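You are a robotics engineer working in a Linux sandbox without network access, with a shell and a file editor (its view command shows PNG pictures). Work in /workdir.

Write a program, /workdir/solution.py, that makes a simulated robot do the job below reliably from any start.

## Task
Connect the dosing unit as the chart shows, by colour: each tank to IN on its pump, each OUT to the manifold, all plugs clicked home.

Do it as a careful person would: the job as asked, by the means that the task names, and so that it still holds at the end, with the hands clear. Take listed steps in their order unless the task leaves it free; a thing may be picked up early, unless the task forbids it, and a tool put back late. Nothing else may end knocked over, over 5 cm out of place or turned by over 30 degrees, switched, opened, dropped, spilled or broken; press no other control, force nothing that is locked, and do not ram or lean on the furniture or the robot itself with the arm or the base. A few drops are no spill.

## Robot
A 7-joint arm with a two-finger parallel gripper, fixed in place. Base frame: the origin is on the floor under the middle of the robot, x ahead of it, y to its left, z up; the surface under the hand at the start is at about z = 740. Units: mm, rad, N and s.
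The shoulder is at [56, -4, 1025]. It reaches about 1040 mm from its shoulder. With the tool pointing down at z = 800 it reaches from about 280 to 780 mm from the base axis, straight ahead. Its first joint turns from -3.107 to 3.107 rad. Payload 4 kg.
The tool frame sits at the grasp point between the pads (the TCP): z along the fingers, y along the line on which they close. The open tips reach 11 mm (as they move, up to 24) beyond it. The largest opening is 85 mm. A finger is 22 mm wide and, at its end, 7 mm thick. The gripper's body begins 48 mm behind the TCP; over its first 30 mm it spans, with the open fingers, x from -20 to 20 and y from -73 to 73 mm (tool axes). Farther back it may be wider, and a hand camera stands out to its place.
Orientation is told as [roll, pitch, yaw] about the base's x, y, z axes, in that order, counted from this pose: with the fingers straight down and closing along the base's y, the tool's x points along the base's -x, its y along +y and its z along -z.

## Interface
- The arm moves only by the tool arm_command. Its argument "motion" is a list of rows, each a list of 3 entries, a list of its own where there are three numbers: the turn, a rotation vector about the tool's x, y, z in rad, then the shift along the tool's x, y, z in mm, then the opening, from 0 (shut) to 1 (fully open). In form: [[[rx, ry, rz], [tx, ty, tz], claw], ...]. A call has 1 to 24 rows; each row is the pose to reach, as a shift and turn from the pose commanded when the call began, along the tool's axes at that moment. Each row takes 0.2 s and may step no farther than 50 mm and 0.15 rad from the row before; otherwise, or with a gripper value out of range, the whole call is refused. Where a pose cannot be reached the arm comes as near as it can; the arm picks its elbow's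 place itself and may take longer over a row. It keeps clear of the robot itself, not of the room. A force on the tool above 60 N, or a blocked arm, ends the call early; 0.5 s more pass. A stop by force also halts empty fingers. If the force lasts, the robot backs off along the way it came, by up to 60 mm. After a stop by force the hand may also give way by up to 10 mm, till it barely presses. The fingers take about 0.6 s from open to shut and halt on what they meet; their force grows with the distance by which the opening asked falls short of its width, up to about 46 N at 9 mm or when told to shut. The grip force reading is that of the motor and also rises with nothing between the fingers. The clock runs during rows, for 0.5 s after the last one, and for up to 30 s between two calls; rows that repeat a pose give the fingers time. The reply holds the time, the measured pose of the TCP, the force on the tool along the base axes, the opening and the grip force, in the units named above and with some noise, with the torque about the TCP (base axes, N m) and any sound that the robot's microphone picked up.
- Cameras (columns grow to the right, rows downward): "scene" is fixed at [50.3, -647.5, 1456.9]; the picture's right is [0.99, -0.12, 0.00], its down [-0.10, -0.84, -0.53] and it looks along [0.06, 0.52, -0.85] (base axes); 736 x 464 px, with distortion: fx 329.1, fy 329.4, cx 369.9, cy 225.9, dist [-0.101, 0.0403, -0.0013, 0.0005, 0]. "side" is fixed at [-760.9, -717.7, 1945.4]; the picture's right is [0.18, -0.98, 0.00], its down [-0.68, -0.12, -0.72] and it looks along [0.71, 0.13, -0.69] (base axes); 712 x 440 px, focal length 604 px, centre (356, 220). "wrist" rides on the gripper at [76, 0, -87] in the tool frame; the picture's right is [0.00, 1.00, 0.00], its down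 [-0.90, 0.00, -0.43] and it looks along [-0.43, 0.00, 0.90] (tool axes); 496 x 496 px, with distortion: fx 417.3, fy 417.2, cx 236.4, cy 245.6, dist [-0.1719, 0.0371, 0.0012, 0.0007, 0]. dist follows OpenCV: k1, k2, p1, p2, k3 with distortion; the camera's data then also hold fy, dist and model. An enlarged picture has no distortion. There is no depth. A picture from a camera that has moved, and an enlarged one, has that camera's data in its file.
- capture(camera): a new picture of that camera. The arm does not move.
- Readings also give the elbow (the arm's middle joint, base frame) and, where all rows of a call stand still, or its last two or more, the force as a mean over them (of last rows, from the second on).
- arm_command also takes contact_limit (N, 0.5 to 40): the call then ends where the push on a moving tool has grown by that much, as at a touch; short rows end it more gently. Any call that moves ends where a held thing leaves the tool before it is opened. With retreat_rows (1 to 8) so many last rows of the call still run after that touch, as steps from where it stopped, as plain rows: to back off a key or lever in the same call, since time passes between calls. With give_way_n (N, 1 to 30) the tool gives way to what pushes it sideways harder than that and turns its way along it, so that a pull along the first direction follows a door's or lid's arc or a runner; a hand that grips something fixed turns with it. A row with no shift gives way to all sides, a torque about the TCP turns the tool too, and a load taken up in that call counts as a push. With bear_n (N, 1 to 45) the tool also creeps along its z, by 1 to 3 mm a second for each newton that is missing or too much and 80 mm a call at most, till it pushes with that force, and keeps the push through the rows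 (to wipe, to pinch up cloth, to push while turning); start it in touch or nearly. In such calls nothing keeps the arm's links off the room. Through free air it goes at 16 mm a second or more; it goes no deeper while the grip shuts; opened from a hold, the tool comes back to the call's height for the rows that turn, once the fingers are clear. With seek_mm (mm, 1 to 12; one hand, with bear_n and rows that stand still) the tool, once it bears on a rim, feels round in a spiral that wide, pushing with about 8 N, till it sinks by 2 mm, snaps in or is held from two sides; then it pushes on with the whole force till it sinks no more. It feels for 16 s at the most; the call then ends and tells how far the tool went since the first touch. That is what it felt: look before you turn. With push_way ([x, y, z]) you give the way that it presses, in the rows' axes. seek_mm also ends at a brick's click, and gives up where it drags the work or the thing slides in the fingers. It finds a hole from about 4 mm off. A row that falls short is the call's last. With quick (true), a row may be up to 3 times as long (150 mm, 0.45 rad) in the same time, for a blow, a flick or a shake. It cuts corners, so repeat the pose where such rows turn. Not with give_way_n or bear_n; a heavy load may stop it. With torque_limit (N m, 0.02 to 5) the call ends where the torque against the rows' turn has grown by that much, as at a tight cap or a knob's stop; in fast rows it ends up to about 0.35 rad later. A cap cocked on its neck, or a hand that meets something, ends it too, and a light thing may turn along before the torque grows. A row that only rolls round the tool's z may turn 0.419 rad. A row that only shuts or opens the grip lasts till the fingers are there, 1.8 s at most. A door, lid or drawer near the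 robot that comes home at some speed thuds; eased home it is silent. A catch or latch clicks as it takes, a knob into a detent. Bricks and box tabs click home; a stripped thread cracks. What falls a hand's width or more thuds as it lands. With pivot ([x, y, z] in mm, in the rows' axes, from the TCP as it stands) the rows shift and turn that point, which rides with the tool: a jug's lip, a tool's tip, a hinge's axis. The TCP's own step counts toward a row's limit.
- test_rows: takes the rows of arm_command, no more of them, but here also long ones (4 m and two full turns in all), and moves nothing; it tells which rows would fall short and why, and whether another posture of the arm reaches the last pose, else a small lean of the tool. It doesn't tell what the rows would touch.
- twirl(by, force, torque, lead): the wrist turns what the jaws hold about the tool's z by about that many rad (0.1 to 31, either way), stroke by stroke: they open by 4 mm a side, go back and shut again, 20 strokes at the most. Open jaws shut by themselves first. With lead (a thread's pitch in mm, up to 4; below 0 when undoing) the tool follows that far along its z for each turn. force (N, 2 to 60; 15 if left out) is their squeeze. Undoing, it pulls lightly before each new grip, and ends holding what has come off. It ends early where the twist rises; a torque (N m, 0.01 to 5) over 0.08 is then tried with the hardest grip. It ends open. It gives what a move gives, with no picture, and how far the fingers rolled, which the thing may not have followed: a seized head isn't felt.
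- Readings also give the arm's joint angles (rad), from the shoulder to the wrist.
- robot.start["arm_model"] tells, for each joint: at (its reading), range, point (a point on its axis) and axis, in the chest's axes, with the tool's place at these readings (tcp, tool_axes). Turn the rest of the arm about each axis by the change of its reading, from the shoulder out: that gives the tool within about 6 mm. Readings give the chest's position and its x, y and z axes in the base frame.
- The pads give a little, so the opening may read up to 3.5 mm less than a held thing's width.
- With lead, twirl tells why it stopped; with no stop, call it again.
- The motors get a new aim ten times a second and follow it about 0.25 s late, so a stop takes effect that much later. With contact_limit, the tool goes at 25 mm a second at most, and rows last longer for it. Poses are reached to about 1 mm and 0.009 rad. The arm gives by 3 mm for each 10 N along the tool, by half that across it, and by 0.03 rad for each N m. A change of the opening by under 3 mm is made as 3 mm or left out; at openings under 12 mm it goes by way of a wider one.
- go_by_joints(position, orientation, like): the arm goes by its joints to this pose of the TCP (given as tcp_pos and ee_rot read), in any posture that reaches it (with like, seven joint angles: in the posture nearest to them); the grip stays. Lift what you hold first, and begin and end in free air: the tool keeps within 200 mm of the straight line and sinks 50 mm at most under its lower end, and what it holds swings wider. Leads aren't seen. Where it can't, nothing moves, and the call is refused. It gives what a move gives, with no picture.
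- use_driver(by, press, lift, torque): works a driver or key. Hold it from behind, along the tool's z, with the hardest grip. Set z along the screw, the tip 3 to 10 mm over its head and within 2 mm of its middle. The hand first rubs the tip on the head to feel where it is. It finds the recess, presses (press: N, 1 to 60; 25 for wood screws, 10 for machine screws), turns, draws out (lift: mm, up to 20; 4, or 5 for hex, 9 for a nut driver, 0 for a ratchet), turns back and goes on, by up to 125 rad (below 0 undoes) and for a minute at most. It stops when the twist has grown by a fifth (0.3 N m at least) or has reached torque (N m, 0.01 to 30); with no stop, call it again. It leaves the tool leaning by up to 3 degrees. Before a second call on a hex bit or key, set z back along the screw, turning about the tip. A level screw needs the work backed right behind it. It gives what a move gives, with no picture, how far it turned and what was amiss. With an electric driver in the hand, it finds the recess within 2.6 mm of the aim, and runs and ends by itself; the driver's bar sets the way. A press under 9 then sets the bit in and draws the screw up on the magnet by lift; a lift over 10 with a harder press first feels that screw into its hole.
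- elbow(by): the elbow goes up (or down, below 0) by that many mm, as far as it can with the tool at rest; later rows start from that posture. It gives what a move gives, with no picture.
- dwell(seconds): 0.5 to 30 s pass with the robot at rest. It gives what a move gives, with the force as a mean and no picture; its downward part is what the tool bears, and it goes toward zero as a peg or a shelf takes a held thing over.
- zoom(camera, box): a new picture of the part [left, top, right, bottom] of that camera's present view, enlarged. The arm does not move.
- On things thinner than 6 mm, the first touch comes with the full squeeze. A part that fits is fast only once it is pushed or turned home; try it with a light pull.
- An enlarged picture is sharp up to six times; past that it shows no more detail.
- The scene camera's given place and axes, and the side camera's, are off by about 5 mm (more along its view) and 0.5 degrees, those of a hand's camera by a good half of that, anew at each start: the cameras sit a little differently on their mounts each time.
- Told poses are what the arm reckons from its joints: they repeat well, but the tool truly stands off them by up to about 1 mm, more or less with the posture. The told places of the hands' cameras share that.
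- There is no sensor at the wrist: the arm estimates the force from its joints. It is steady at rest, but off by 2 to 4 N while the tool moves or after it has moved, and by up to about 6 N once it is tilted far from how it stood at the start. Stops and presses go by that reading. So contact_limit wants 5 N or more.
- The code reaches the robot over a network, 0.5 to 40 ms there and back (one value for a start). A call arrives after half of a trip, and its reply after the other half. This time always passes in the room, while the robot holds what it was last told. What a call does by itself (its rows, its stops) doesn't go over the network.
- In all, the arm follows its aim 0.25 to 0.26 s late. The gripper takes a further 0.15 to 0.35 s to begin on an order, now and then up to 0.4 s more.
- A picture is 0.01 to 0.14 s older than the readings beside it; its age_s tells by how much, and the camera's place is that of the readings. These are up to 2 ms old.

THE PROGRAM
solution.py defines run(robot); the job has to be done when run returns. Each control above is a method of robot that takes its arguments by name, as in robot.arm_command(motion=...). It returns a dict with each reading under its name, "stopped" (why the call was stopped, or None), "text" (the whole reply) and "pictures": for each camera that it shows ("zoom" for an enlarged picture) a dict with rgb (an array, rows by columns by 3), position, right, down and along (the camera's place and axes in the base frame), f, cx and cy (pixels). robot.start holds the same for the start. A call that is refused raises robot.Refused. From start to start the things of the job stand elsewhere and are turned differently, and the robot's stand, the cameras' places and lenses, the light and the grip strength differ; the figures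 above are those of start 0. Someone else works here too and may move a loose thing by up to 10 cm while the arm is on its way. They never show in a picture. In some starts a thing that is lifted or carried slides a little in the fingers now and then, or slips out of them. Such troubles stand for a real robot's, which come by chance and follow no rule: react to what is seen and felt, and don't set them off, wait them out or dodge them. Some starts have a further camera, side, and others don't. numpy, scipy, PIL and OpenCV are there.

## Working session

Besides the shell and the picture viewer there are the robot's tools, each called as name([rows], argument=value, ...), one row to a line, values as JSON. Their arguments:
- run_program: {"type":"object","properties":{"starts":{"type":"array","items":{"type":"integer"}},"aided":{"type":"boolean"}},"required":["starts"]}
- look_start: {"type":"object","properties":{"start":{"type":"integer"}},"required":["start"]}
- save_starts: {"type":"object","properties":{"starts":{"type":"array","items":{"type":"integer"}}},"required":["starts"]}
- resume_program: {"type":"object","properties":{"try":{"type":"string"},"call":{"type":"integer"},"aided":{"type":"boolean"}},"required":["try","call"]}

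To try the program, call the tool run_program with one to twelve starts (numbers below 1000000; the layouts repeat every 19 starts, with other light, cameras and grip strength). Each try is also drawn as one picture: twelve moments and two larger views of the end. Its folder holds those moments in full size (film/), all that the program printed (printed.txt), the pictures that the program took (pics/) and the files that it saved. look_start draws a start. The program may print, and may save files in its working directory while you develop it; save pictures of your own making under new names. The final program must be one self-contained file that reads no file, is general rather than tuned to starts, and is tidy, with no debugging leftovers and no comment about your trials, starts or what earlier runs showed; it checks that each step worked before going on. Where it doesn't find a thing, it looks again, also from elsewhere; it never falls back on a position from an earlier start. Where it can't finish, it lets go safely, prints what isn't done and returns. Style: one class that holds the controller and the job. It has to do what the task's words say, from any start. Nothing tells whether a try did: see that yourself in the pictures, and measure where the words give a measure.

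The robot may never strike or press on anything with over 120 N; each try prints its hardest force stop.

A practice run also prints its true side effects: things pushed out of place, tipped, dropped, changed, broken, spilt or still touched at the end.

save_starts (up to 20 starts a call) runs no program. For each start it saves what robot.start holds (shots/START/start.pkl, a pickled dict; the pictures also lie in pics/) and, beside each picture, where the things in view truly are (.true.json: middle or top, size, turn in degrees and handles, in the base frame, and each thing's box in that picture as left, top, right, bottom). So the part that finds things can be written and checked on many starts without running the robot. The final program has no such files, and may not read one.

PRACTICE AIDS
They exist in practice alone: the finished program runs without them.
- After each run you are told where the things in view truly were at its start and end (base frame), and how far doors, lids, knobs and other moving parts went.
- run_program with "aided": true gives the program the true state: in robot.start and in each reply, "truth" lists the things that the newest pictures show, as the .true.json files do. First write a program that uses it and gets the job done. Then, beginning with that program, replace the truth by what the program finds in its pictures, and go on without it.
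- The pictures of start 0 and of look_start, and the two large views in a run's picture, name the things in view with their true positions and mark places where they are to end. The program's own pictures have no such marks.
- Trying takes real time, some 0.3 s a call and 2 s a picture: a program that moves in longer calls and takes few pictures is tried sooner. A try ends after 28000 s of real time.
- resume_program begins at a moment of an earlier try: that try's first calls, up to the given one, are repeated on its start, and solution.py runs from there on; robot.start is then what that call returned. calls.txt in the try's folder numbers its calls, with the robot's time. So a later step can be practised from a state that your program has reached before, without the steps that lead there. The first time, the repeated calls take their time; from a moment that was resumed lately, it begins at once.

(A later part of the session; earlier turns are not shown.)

View /workdir/dev/m_side_0.png

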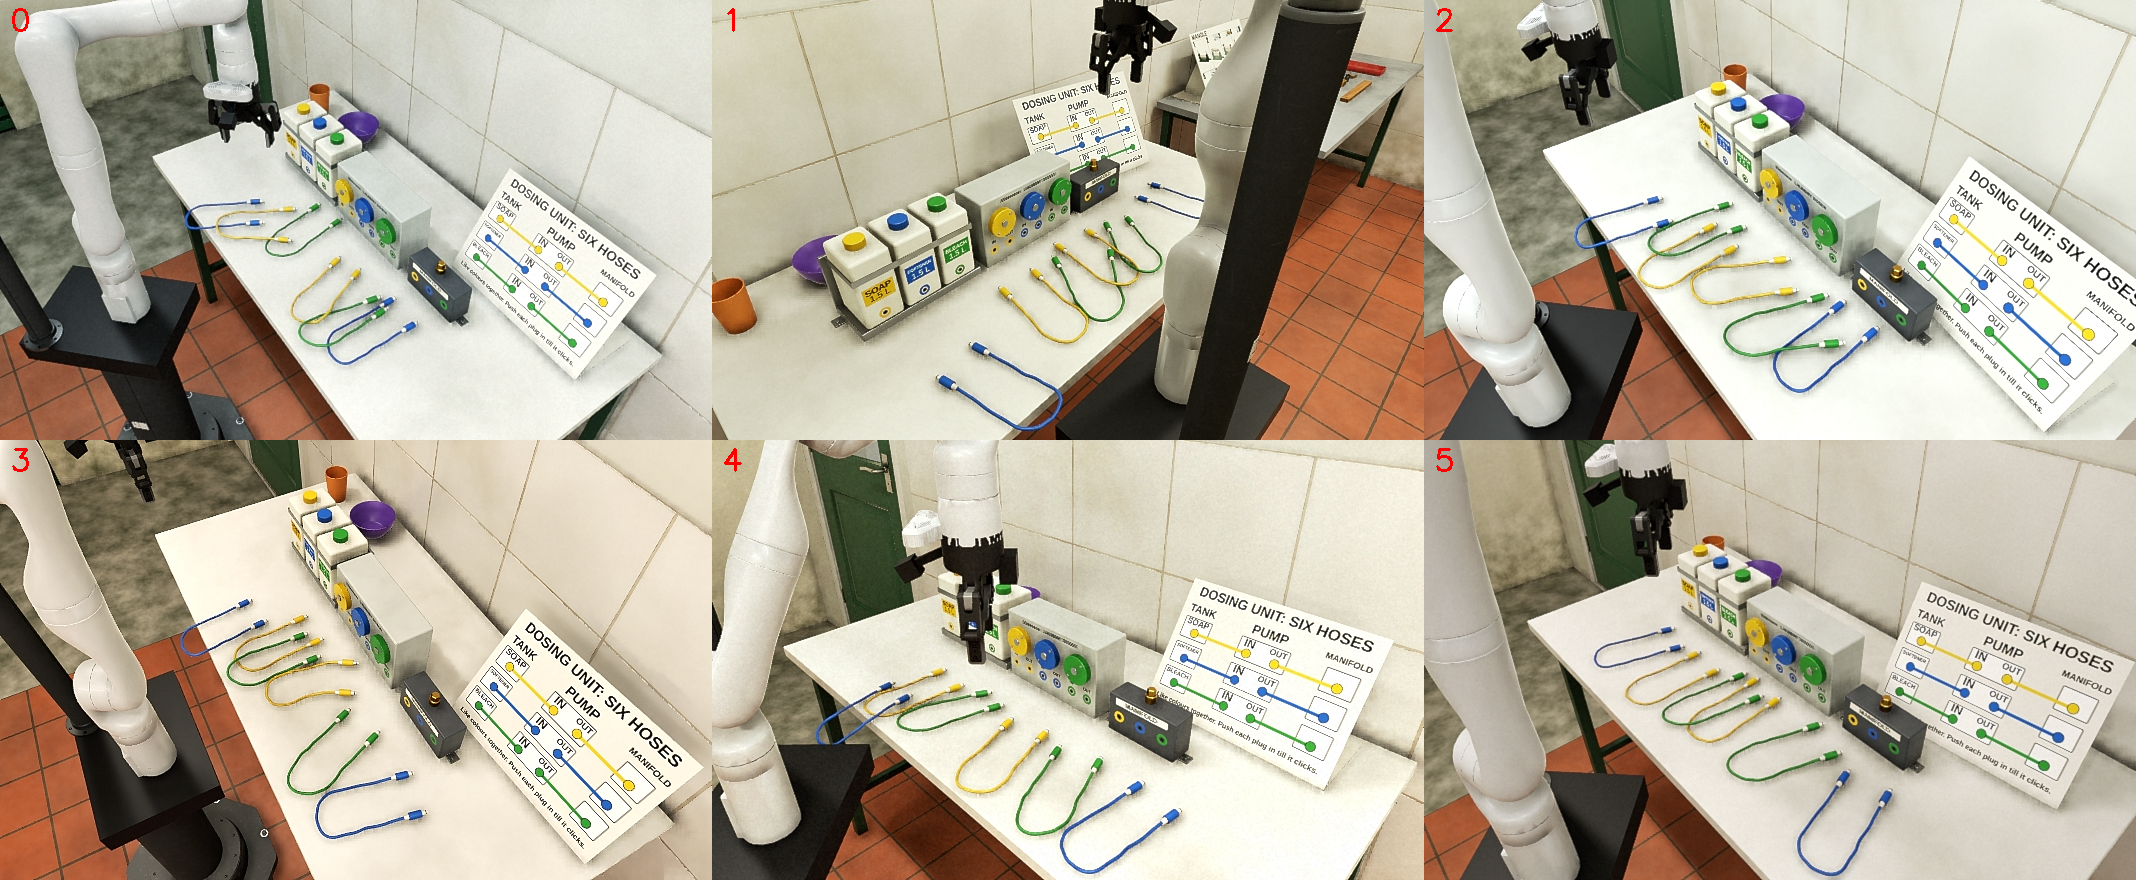

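View /workdir/dev/m_scene_0.png

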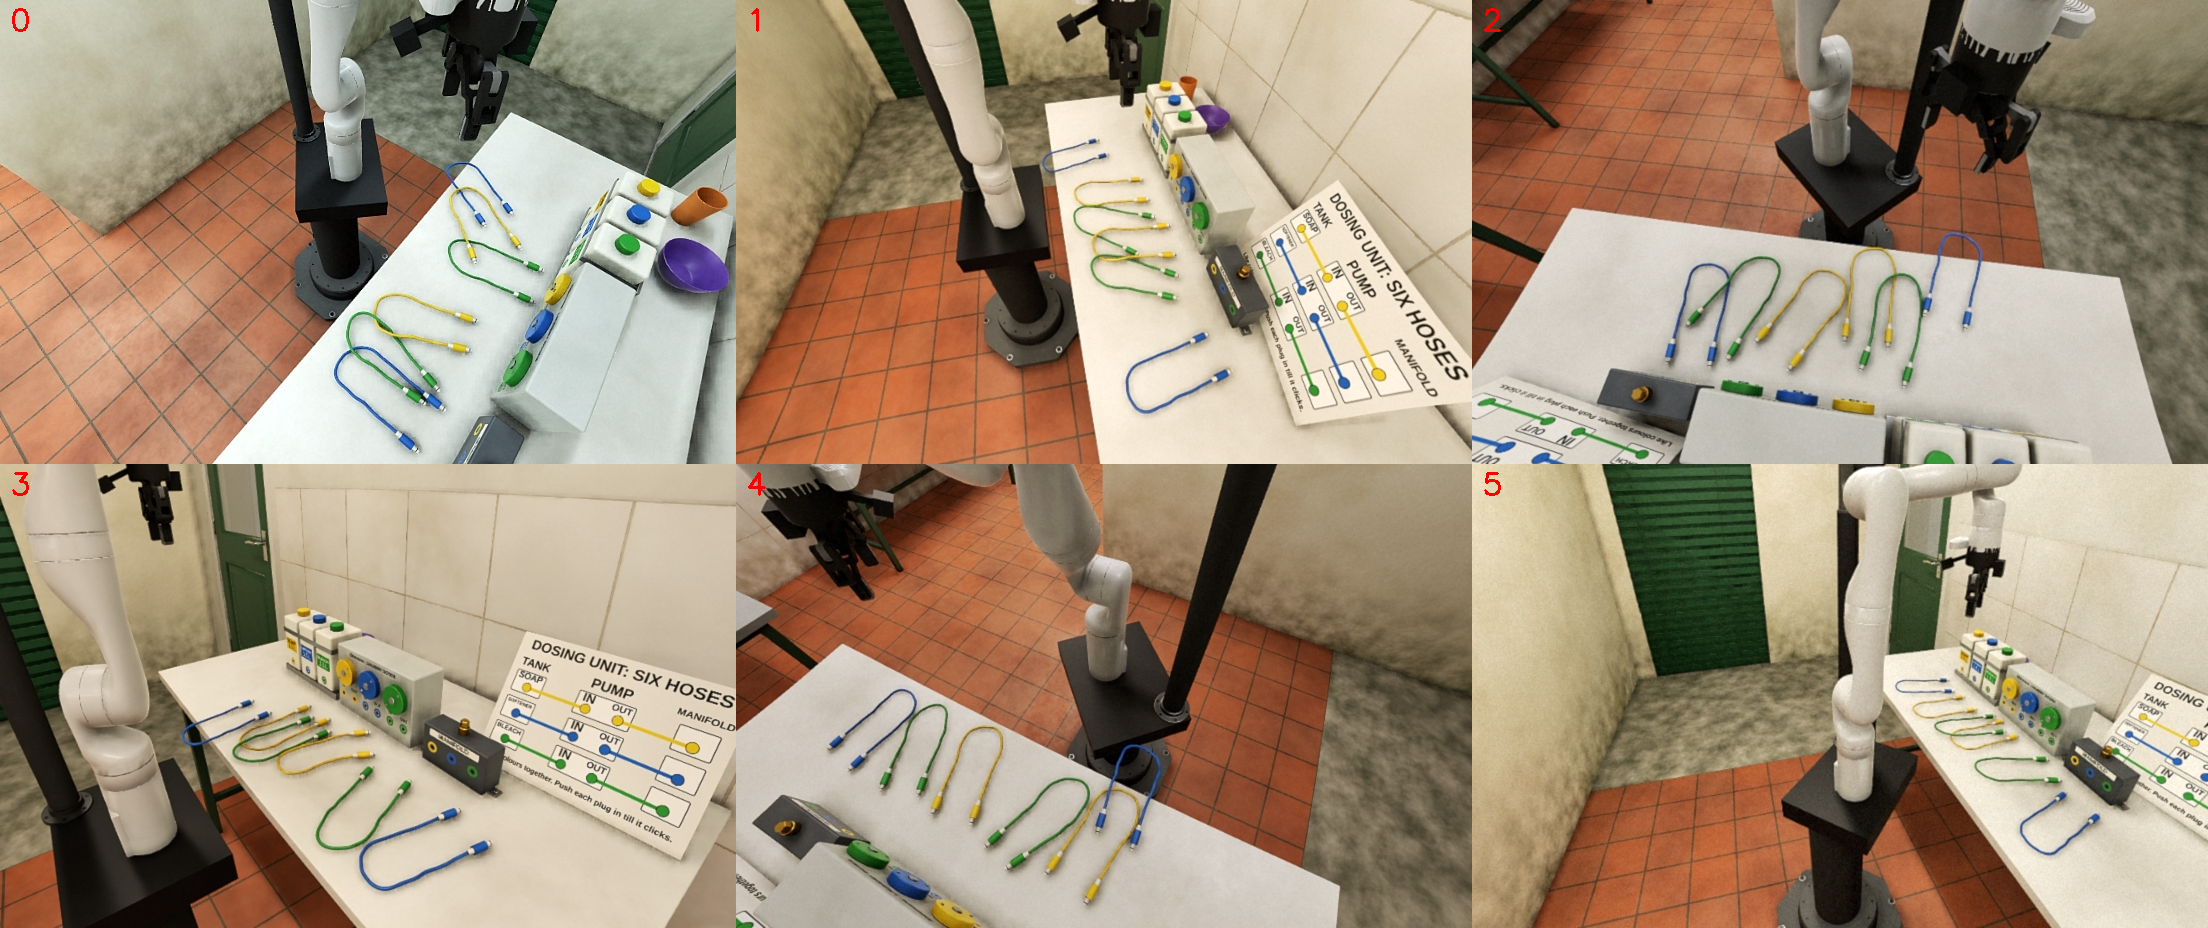

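View /workdir/dev/m_wrist_0.png

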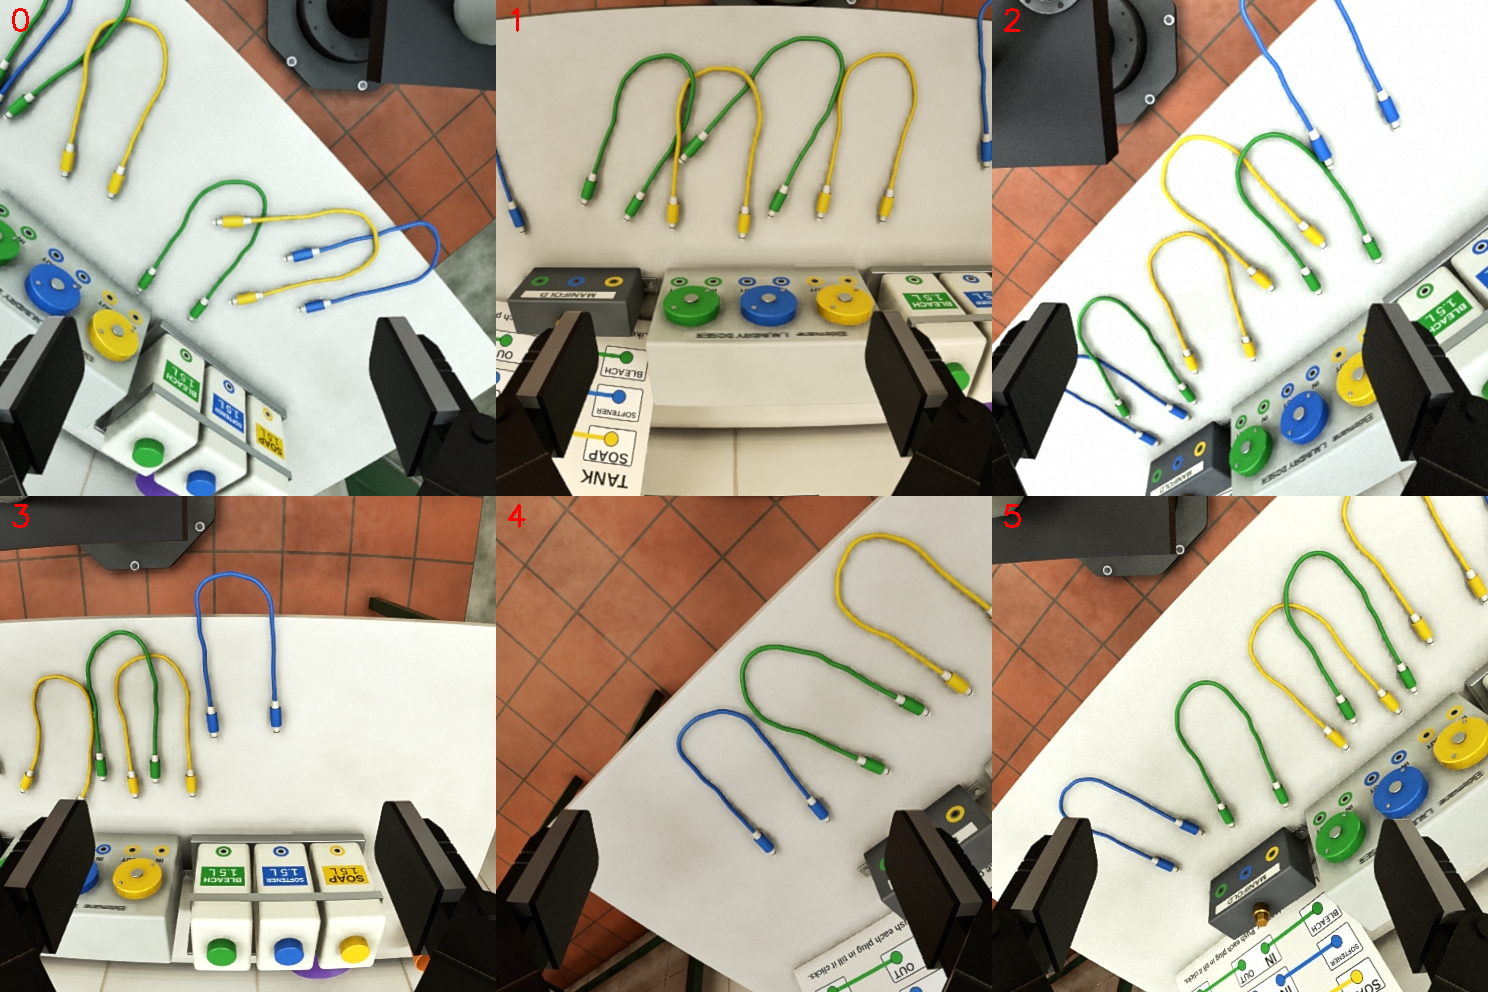

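View /workdir/dev/m_side_6.png

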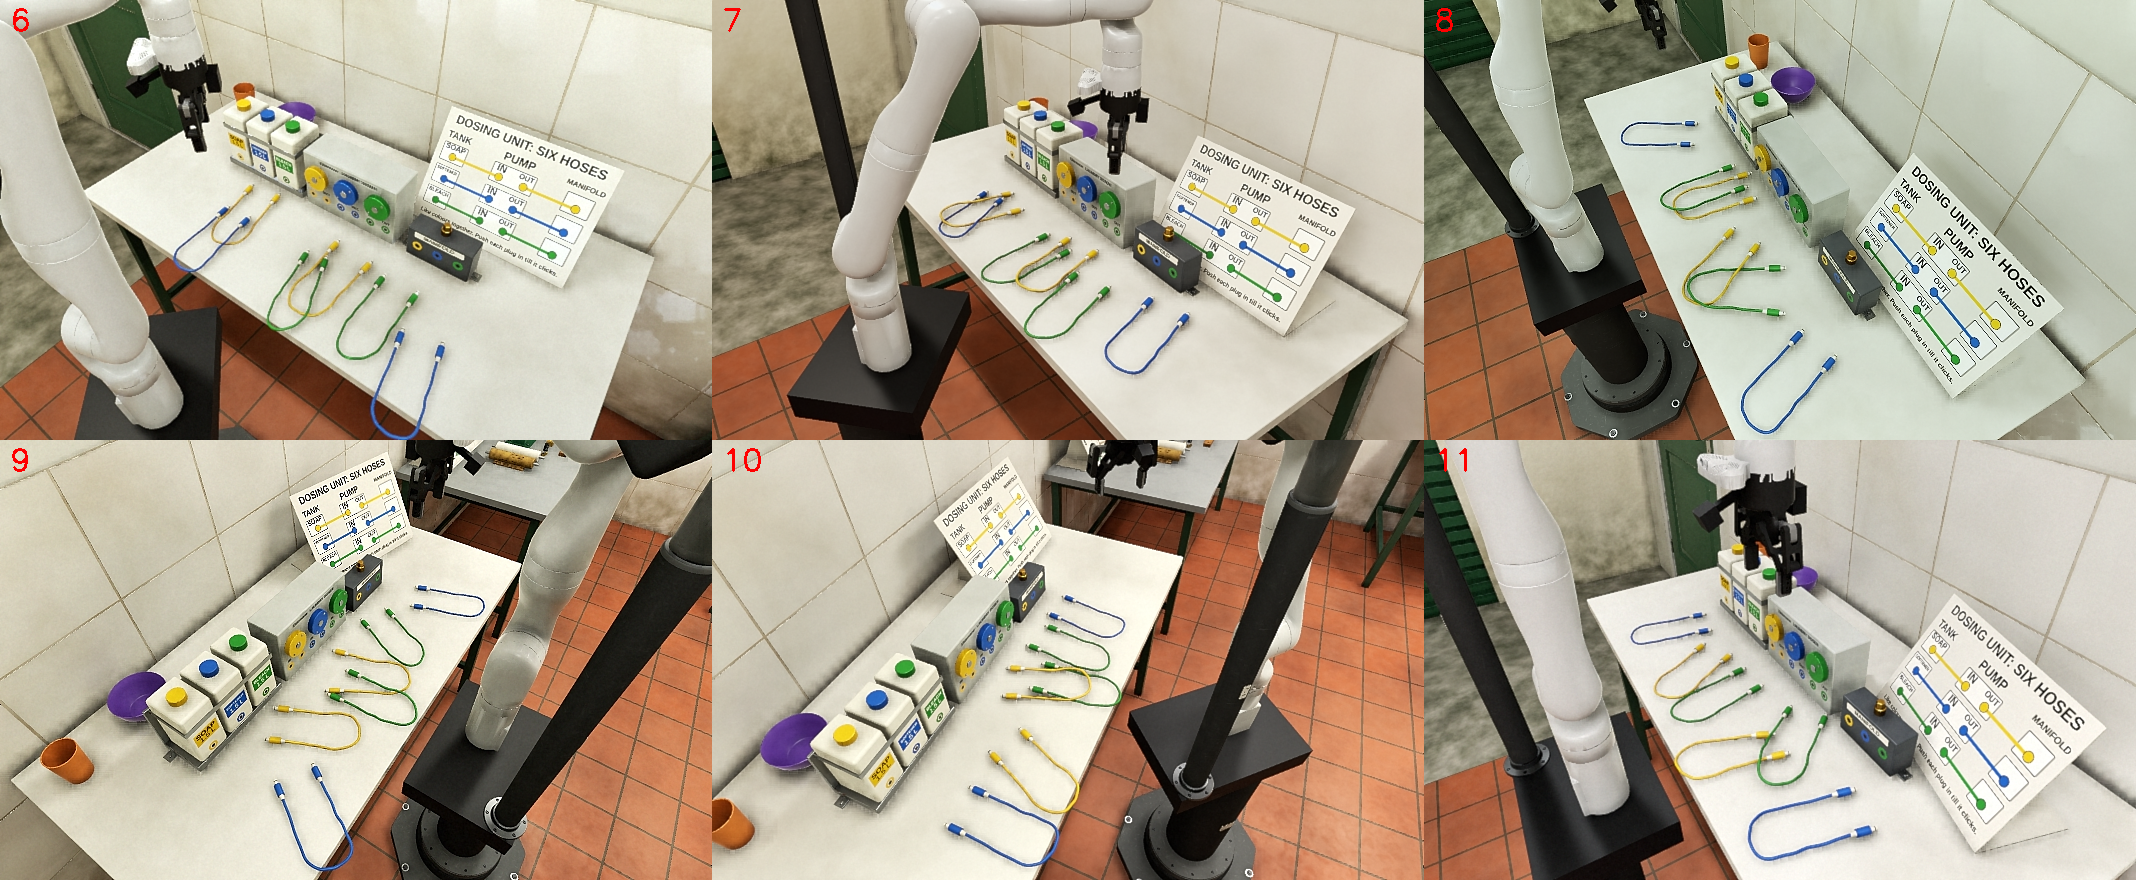

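View /workdir/dev/m_side_12.png

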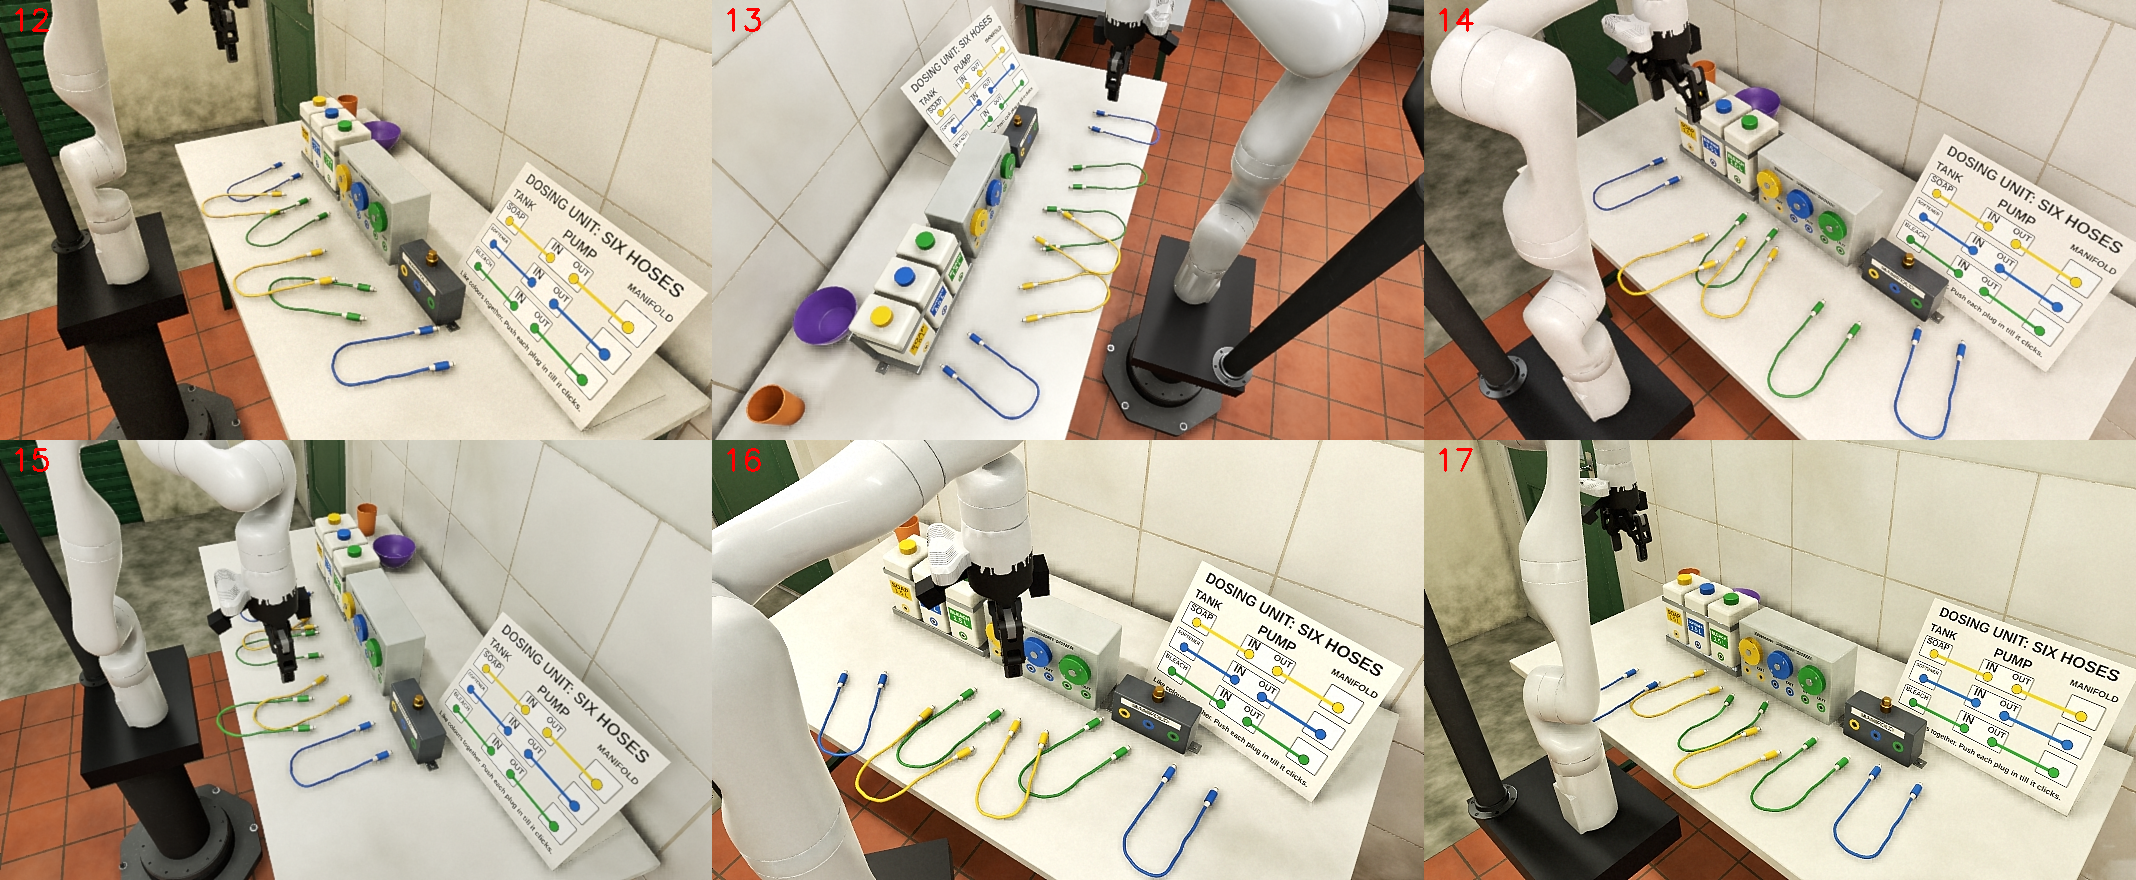

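```bash
cd /workdir; cat > dev/lay.py <<'E'
import json,glob,numpy as np,cv2
M=np.full((4*400,5*400,3),255,np.uint8)
for s in range(19):
    T={}
    for f in glob.glob(f'shots/{s}/pics/*.true.json'):
        for t in json.load(open(f))['things']:
            T[(t['name'],tuple(t['centre']))]=t
    names=set(k[0] for k in T)
    print(s,len(T),names-{c+' hose'+p for c in ['blue','green','yellow'] for p in ['',' plug']}, 'z',sorted(t['centre'][2] for t in T.values() if 'plug' in t['name']))
    ox,oy=(s%5)*400,(s//5)*400
    P=lambda p:(int(ox+200-p[1]*0.25),int(oy+300-p[0]*0.25))
    cv2.circle(M,P((0,0)),5,(0,0,0),-1); cv2.putText(M,str(s),(ox+10,oy+30),0,1,(0,0,0))
    cv2.circle(M,P((0,0)),70,(200,200,200),1);cv2.circle(M,P((0,0)),195,(200,200,200),1)
    for t in T.values():
        col={'b':(255,0,0),'g':(0,160,0),'y':(0,200,230)}.get(t['name'][0],(0,0,0))
        if 'corners' in t:
            c=t['corners']; c=[c[1],c[0],c[3],c[2]] if 0 else c
            cv2.polylines(M,[np.array([P(p) for p in c])],True,col,1)
        else:
            a=np.radians(t['yaw']+90); d=np.array([np.cos(a),np.sin(a),0])*26
            cv2.line(M,P(np.array(t['centre'])-d),P(np.array(t['centre'])+d),col,3)
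cv2.imwrite('dev/lay.png',M)
E
python3 dev/lay.py
```

```text
0 16 set() z [748.0, 748.0, 748.0, 748.0, 748.0, 748.0, 748.0, 748.0, 748.0, 748.0]
1 16 set() z [748.0, 748.0, 748.0, 748.0, 748.0, 748.0, 748.0, 748.0, 748.0, 749.0]
2 16 set() z [748.0, 748.0, 748.0, 748.0, 748.0, 748.0, 748.0, 748.0, 748.0, 749.0]
3 16 set() z [748.0, 748.0, 748.0, 748.0, 748.0, 748.0, 748.0, 748.0, 748.0, 748.0]
4 16 set() z [748.0, 748.0, 748.0, 748.0, 748.0, 748.0, 748.0, 748.0, 748.0, 749.0]
5 16 set() z [748.0, 748.0, 748.0, 748.0, 748.0, 748.0, 748.0, 748.0, 748.0, 748.0]
6 16 set() z [748.0, 748.0, 748.0, 748.0, 748.0, 748.0, 748.0, 748.0, 748.0, 749.0]
7 16 set() z [748.0, 748.0, 748.0, 748.0, 748.0, 748.0, 748.0, 748.0, 749.0, 749.0]
8 16 set() z [748.0, 748.0, 748.0, 748.0, 748.0, 748.0, 748.0, 748.0, 748.0, 749.0]
9 16 set() z [748.0, 748.0, 748.0, 748.0, 748.0, 748.0, 748.0, 748.0, 748.0, 748.0]
10 16 set() z [748.0, 748.0, 748.0, 748.0, 748.0, 748.0, 748.0, 748.0, 748.0, 748.0]
11 16 set() z [748.0, 748.0, 748.0, 748.0, 748.0, 748.0, 748.0, 748.0, 748.0, 749.0]
12 16 set() z [748.0, 748.0, 748.0, 748.0, 748.0, 748.0, 748.0, 748.0, 749.0, 754.0]
13 16 set() z [748.0, 748.0, 748.0, 748.0, 748.0, 748.0, 748.0, 748.0, 748.0, 759.0]
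14 16 set() z [748.0, 748.0, 748.0, 748.0, 748.0, 748.0, 748.0, 748.0, 748.0, 748.0]
15 16 set() z [748.0, 748.0, 748.0, 748.0, 748.0, 748.0, 748.0, 748.0, 748.0, 750.0]
16 16 set() z [748.0, 748.0, 748.0, 748.0, 748.0, 748.0, 748.0, 748.0, 748.0, 748.0]
17 16 set() z [748.0, 748.0, 748.0, 748.0, 748.0, 748.0, 748.0, 748.0, 748.0, 748.0]
18 16 set() z [748.0, 748.0, 748.0, 748.0, 748.0, 748.0, 748.0, 748.0, 748.0, 748.0]
```

View /workdir/dev/lay.png

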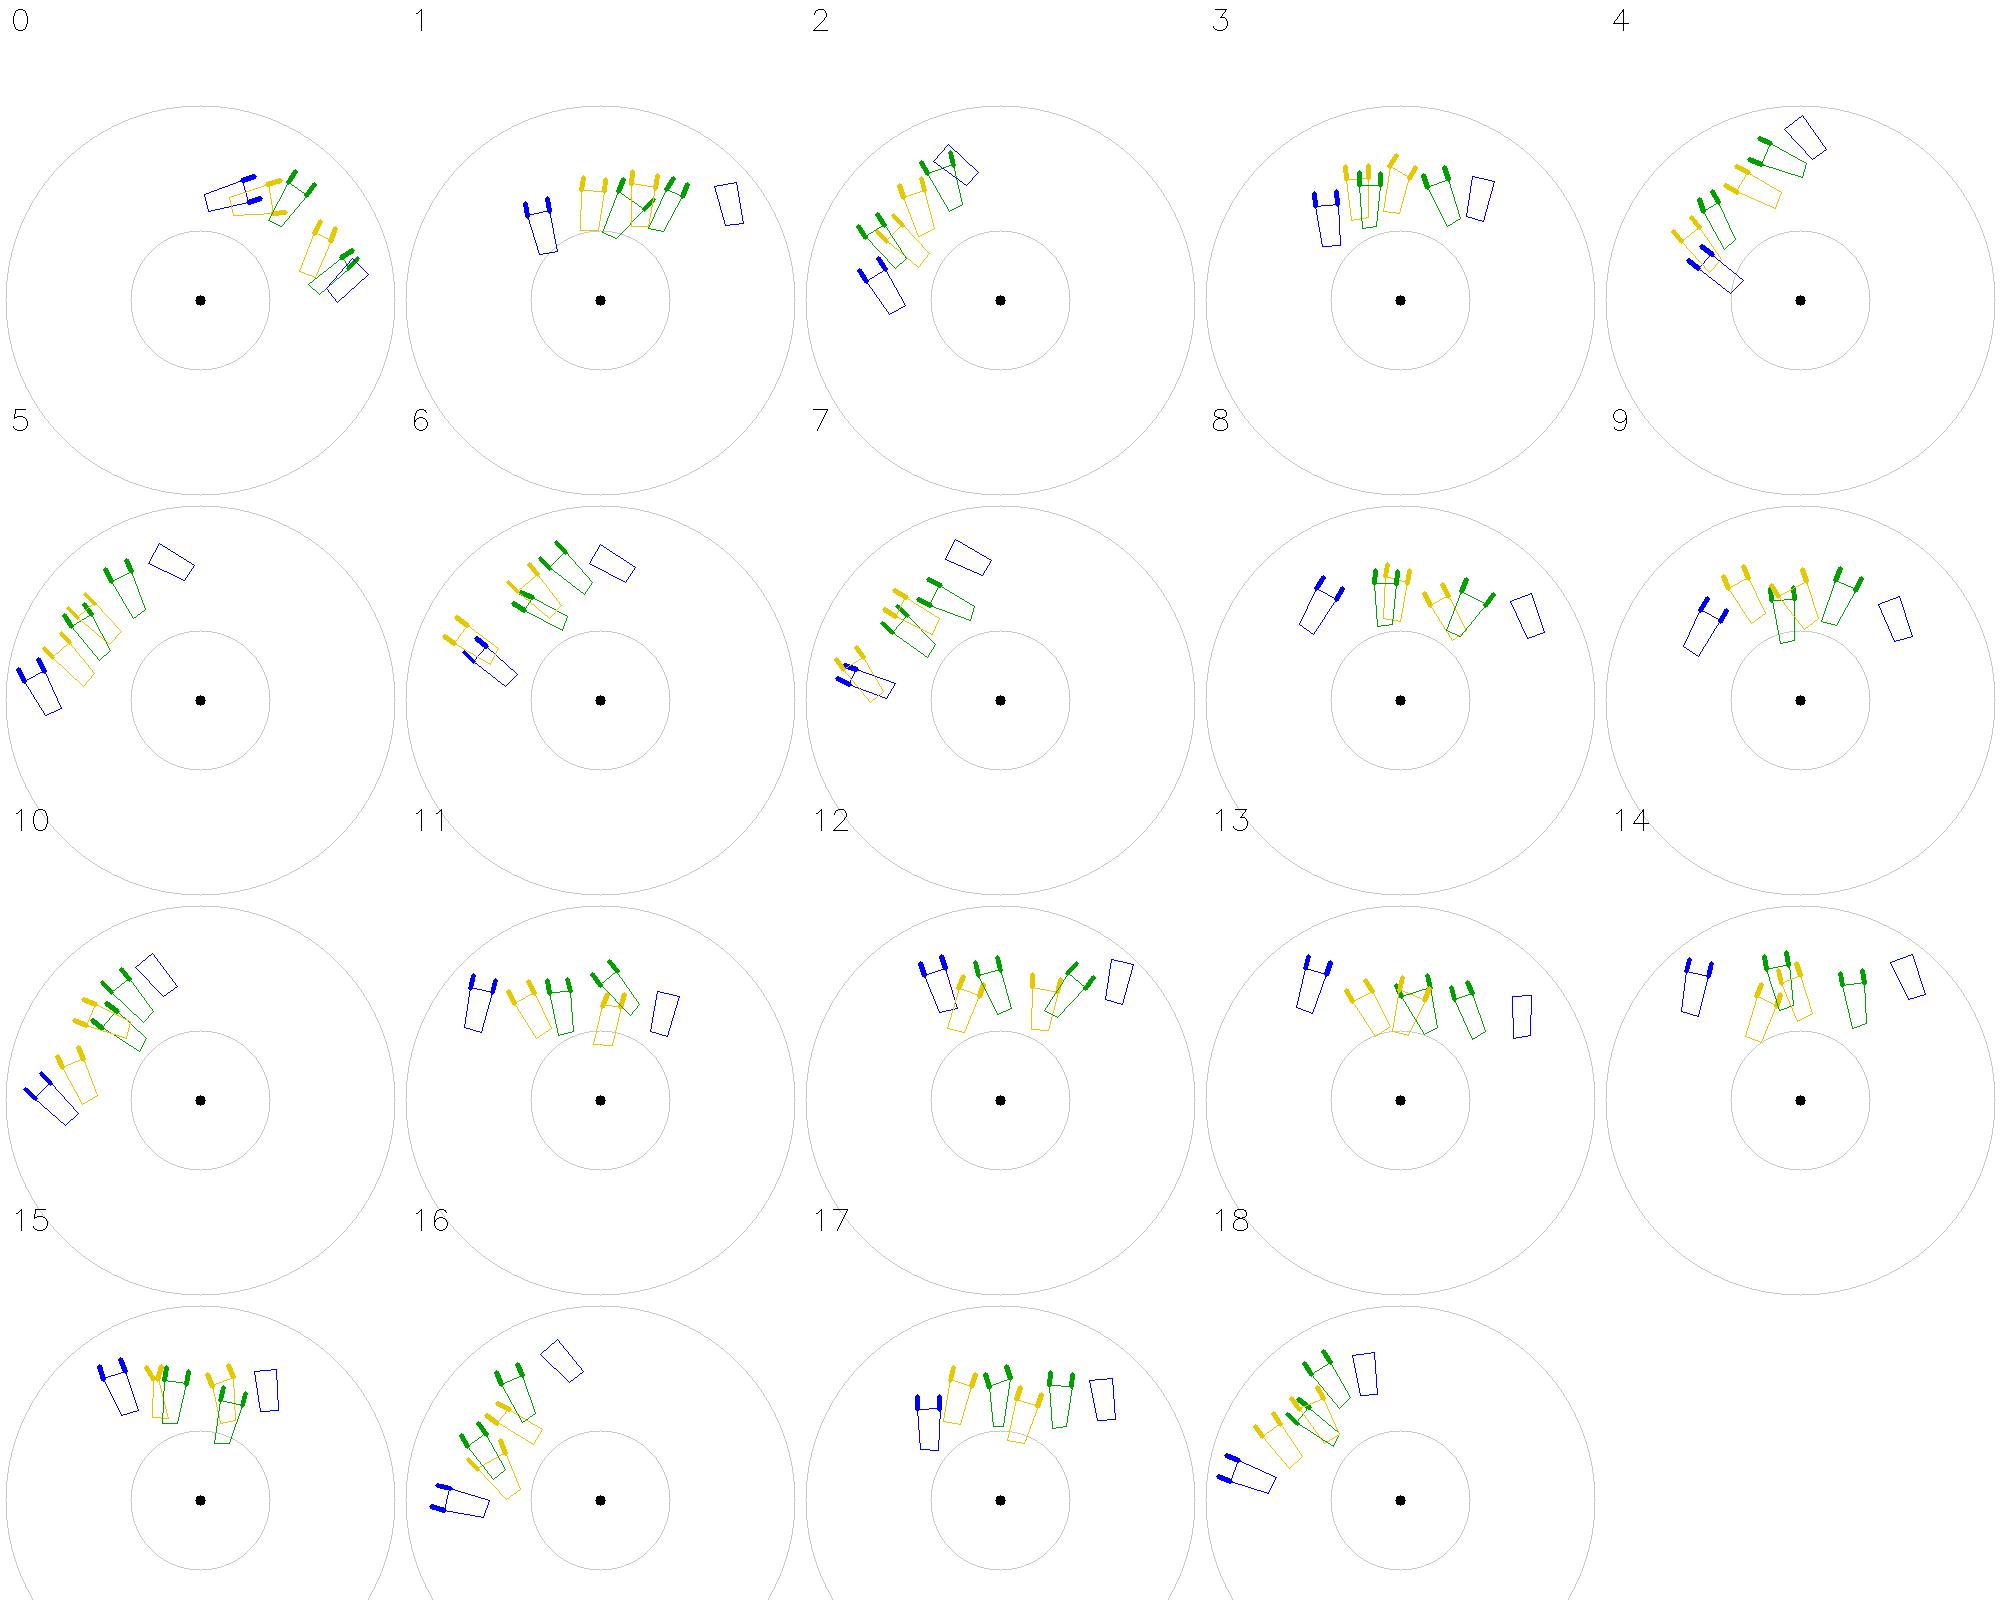

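```bash
cd /workdir; cat > dev/base.py <<'E'
import numpy as np, cv2, pickle, time
from scipy.spatial.transform import Rotation as Rot
R0=np.diag([-1.,1,-1])
def pose(r): return np.array(r['tcp_pos'],float), Rot.from_euler('xyz',r['ee_rot']).as_matrix()@R0
def hand(yaw,tilt): return Rot.from_euler('ZY',[yaw,-tilt]).as_matrix()@R0
class Arm:
    def __init__(s,robot):
        s.robot=robot; s.r=robot.start; s.claw=1.0; s.n=0
    def move(s,p,R=None,claw=None,step=40,hold=0,**kw):
        if claw is not None: s.claw=claw
        while True:
            p0,Rc=pose(s.r)
            if R is None: R=Rc
            t=Rc.T@(np.array(p,float)-p0); w=Rot.from_matrix(Rc.T@R).as_rotvec()
            n=max(1,int(np.ceil(max(np.linalg.norm(t)/step,np.linalg.norm(w)/0.12))))
            rows=[[(w*k/n).tolist(),(t*k/n).tolist(),s.claw] for k in range(1,n+1)]
            rows+= [rows[-1]]*hold
            s.r=s.robot.arm_command(motion=rows[:24],**kw)
            if len(rows)<=24 or s.r['stopped']: return s.r
    def save(s,name,pic):
        pickle.dump((pic,{k:v for k,v in s.r.items() if k!='pictures'}),open(name+'.pkl','wb'))
    def cap(s,cam,name=None):
        r=s.robot.capture(camera=cam); pic=r['pictures'][cam]
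        if name: s.save(name,pic)
        return pic
    def zoom(s,cam,box,name=None):
        r=s.robot.zoom(camera=cam,box=[float(b) for b in box]); pic=r['pictures']['zoom']
        if name: s.save(name,pic)
        return pic
def proj(pic,P):
    d=np.atleast_2d(P)-pic['position']; z=d@pic['along']; x=d@pic['right']/z; y=d@pic['down']/z
    if 'dist' in pic and pic['dist'] is not None:
        k1,k2,p1,p2,k3=pic['dist']; r2=x*x+y*y; g=1+k1*r2+k2*r2*r2+k3*r2**3
        x,y=x*g+2*p1*x*y+p2*(r2+2*x*x), y*g+p1*(r2+2*y*y)+2*p2*x*y
    return np.stack([pic['cx']+pic['f']*x,pic['cy']+pic.get('fy',pic['f'])*y],1)
E
cat dev/base.py > solution.py; cat >> solution.py <<'E'
def run(robot):
    a=Arm(robot)
    t=time.time()
    r=a.move([400,0,1000],hand(0,0)); print(r['text'],list(r['pictures']),time.time()-t)
    a.cap('wrist','a'); print(time.time()-t)
    z=a.zoom('wrist',[0,0,496,496],'az'); print({k:(v if k!='rgb' else v.shape) for k,v in z.items()},time.time()-t)
    for i,y in enumerate([250,60,-60,-250]):
        r=a.move([490,y,880],hand(0,0.45)); print(r['text'],time.time()-t)
        a.cap('wrist',f'b{i}')
        z=a.zoom('wrist',[100,100,396,396],f'b{i}z'); print({k:(v if k!='rgb' else v.shape) for k,v in z.items()})
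    r=a.move([450,0,900],hand(0,0),claw=0.25,hold=4)
    a.cap('wrist','c')
    for cam in ['scene','side']:
        pic=a.cap(cam,'c'+cam)
        u,v=proj(pic,np.array([450,0,1000.]))[0]; h=pic['f']*190/np.linalg.norm(pic['position']-[450,0,1000])
        z=a.zoom(cam,[u-h,v-h,u+h,v+h],'cz'+cam)
    r=a.move([450,0,900],hand(1.2,0),claw=0.5,hold=4)
    for cam in ['scene','side']:
        pic=a.cap(cam)
        u,v=proj(pic,np.array([450,0,1000.]))[0]; h=pic['f']*190/np.linalg.norm(pic['position']-[450,0,1000])
        z=a.zoom(cam,[u-h,v-h,u+h,v+h],'dz'+cam)
    print(time.time()-t)
E
```

```text
(no output)
```

run_program(starts=[1])

```text
start 1: the program ran to its end; ended at 17 s after 26 calls; force stops 0; side effects: none; picture: runs/002_start1/film.png
truly, at the start (base frame, mm): blue hose middle [252.0, 224.0, 744.0]; blue hose plug middle [361.0, 294.0, 748.0], turned -78.0 degrees; blue hose plug middle [381.0, 206.0, 748.0], turned -77.0 degrees; yellow hose middle [340.0, 40.0, 744.0]; yellow hose plug middle [463.0, 70.0, 748.0], turned -97.0 degrees; yellow hose plug middle [458.0, -20.0, 748.0], turned -98.0 degrees; green hose middle [319.0, -72.0, 744.0]; green hose plug middle [457.0, -83.0, 748.0], turned -114.0 degrees; green hose plug middle [382.0, -195.0, 748.0], turned -133.0 degrees; yellow hose middle [360.0, -162.0, 747.0]; yellow hose plug middle [489.0, -128.0, 748.0], turned -95.0 degrees; yellow hose plug middle [473.0, -226.0, 749.0], turned -97.0 degrees; green hose middle [343.0, -252.0, 745.0]; green hose plug middle [463.0, -280.0, 748.0], turned -124.0 degrees; green hose plug middle [438.0, -340.0, 748.0], turned -115.0 degrees; blue hose middle [366.0, -522.0, 744.0]
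truly, at the end (base frame, mm): blue hose middle [252.0, 224.0, 744.0]; blue hose plug middle [361.0, 294.0, 748.0], turned -78.0 degrees; blue hose plug middle [381.0, 206.0, 748.0], turned -77.0 degrees; yellow hose middle [340.0, 40.0, 744.0]; yellow hose plug middle [463.0, 70.0, 748.0], turned -97.0 degrees; yellow hose plug middle [458.0, -20.0, 748.0], turned -98.0 degrees; green hose middle [319.0, -72.0, 744.0]; green hose plug middle [457.0, -83.0, 748.0], turned -114.0 degrees; green hose plug middle [382.0, -195.0, 748.0], turned -133.0 degrees; yellow hose middle [360.0, -162.0, 747.0]; yellow hose plug middle [489.0, -128.0, 748.0], turned -95.0 degrees; yellow hose plug middle [473.0, -226.0, 749.0], turned -97.0 degrees; green hose middle [343.0, -252.0, 745.0]; green hose plug middle [463.0, -280.0, 748.0], turned -124.0 degrees; green hose plug middle [438.0, -340.0, 748.0], turned -115.0 degrees; blue hose middle [366.0, -522.0, 744.0]
's z of: [0.349, -6.283]
chest position: [0.0, -0.2, 1024.7]
chest axes: [[1.0, 0.0, 0.0], [0.0, 1.0, 0.0], [0.0, 0.0, 1.0]] 3.400510549545288
{'position': array([384.1, 250.7, 925.8]), 'right': array([-0.0024,  1.    , -0.0023]), 'down': array([0.6274, 0.0032, 0.7787]), 'along': array([ 7.787e-01,  4.000e-04, -6.273e-01]), 'f': 665.9, 'cx': 227.9, 'cy': 244.2, 'age_s': 0.038, 'rgb': (496, 496, 3)}
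clock: 6.3
tcp_pos: [488.7, 59.0, 879.9]
ee_rot: [0.005, -0.447, -0.006]
force: [1.2, 0.9, -1.3]
ft_torque: [-0.37, -0.03, -0.19]
grip_width: 85.0
grasp_force: 0.1
joint angles: [0.895, 0.421, 0.918, 2.279, -1.164, 0.316, -2.168]
elbow: [175.9, 133.1, 1407.1]
joints allow a turn about the tool's z of: [1.047, -6.283]
chest position: [0.0, -0.2, 1024.7]
chest axes: [[1.0, -0.0001, 0.0], [0.0001, 1.0, 0.0], [0.0, 0.0, 1.0]] 5.31397557258606
{'position': array([382.9,  59.6, 925.4]), 'right': array([0.0048, 1.    , 0.0033]), 'down': array([ 0.6279, -0.0056,  0.7782]), 'along': array([ 0.7782, -0.0016, -0.6279]), 'f': 665.9, 'cx': 227.9, 'cy': 244.2, 'age_s': 0.024, 'rgb': (496, 496, 3)}
clock: 7.5
tcp_pos: [489.7, -59.7, 880.1]
ee_rot: [0.0, -0.455, 0.0]
force: [1.9, 1.0, -1.6]
ft_torque: [-0.38, -0.09, -0.06]
grip_width: 85.0
grasp_force: 0.1
joint angles: [0.436, 0.394, 0.826, 2.283, -1.316, 0.426, -1.663]
elbow: [214.0, 63.0, 1410.9]
joints allow a turn about the tool's z of: [1.396, -6.283]
chest position: [0.0, -0.2, 1024.7]
chest axes: [[1.0, 0.0, 0.0], [0.0, 1.0, 0.0], [0.0, 0.0, 1.0]] 6.8986899852752686
{'position': array([383.1, -59.5, 925. ]), 'right': array([ 0.0018,  1.    , -0.    ]), 'down': array([ 0.6205, -0.0011,  0.7843]), 'along': array([ 0.7843, -0.0014, -0.6205]), 'f': 665.9, 'cx': 227.9, 'cy': 244.2, 'age_s': 0.028, 'rgb': (496, 496, 3)}
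clock: 9.8
tcp_pos: [491.0, -248.5, 879.8]
ee_rot: [0.0, -0.447, 0.0]
force: [1.6, -0.1, -0.9]
ft_torque: [0.0, 0.03, 0.02]
grip_width: 85.0
grasp_force: 0.0
joint angles: [-0.099, 0.572, 0.853, 2.012, -1.213, 0.794, -1.408]
elbow: [289.9, -30.8, 1376.1]
joints allow a turn about the tool's z of: [1.745, -6.283]
chest position: [0.0, -0.2, 1024.7]
chest axes: [[1.0, 0.0, 0.0], [0.0, 1.0, 0.0], [0.0, 0.0, 1.0]] 9.002299547195435
{'position': array([ 384.8, -248.5,  926. ]), 'right': array([ 1.2e-03,  1.0e+00, -7.0e-04]), 'down': array([ 6.284e-01, -2.000e-04,  7.779e-01]), 'along': array([ 0.7779, -0.0015, -0.6284]), 'f': 665.9, 'cx': 227.9, 'cy': 244.2, 'age_s': 0.038, 'rgb': (496, 496, 3)}
17.415982246398926
```

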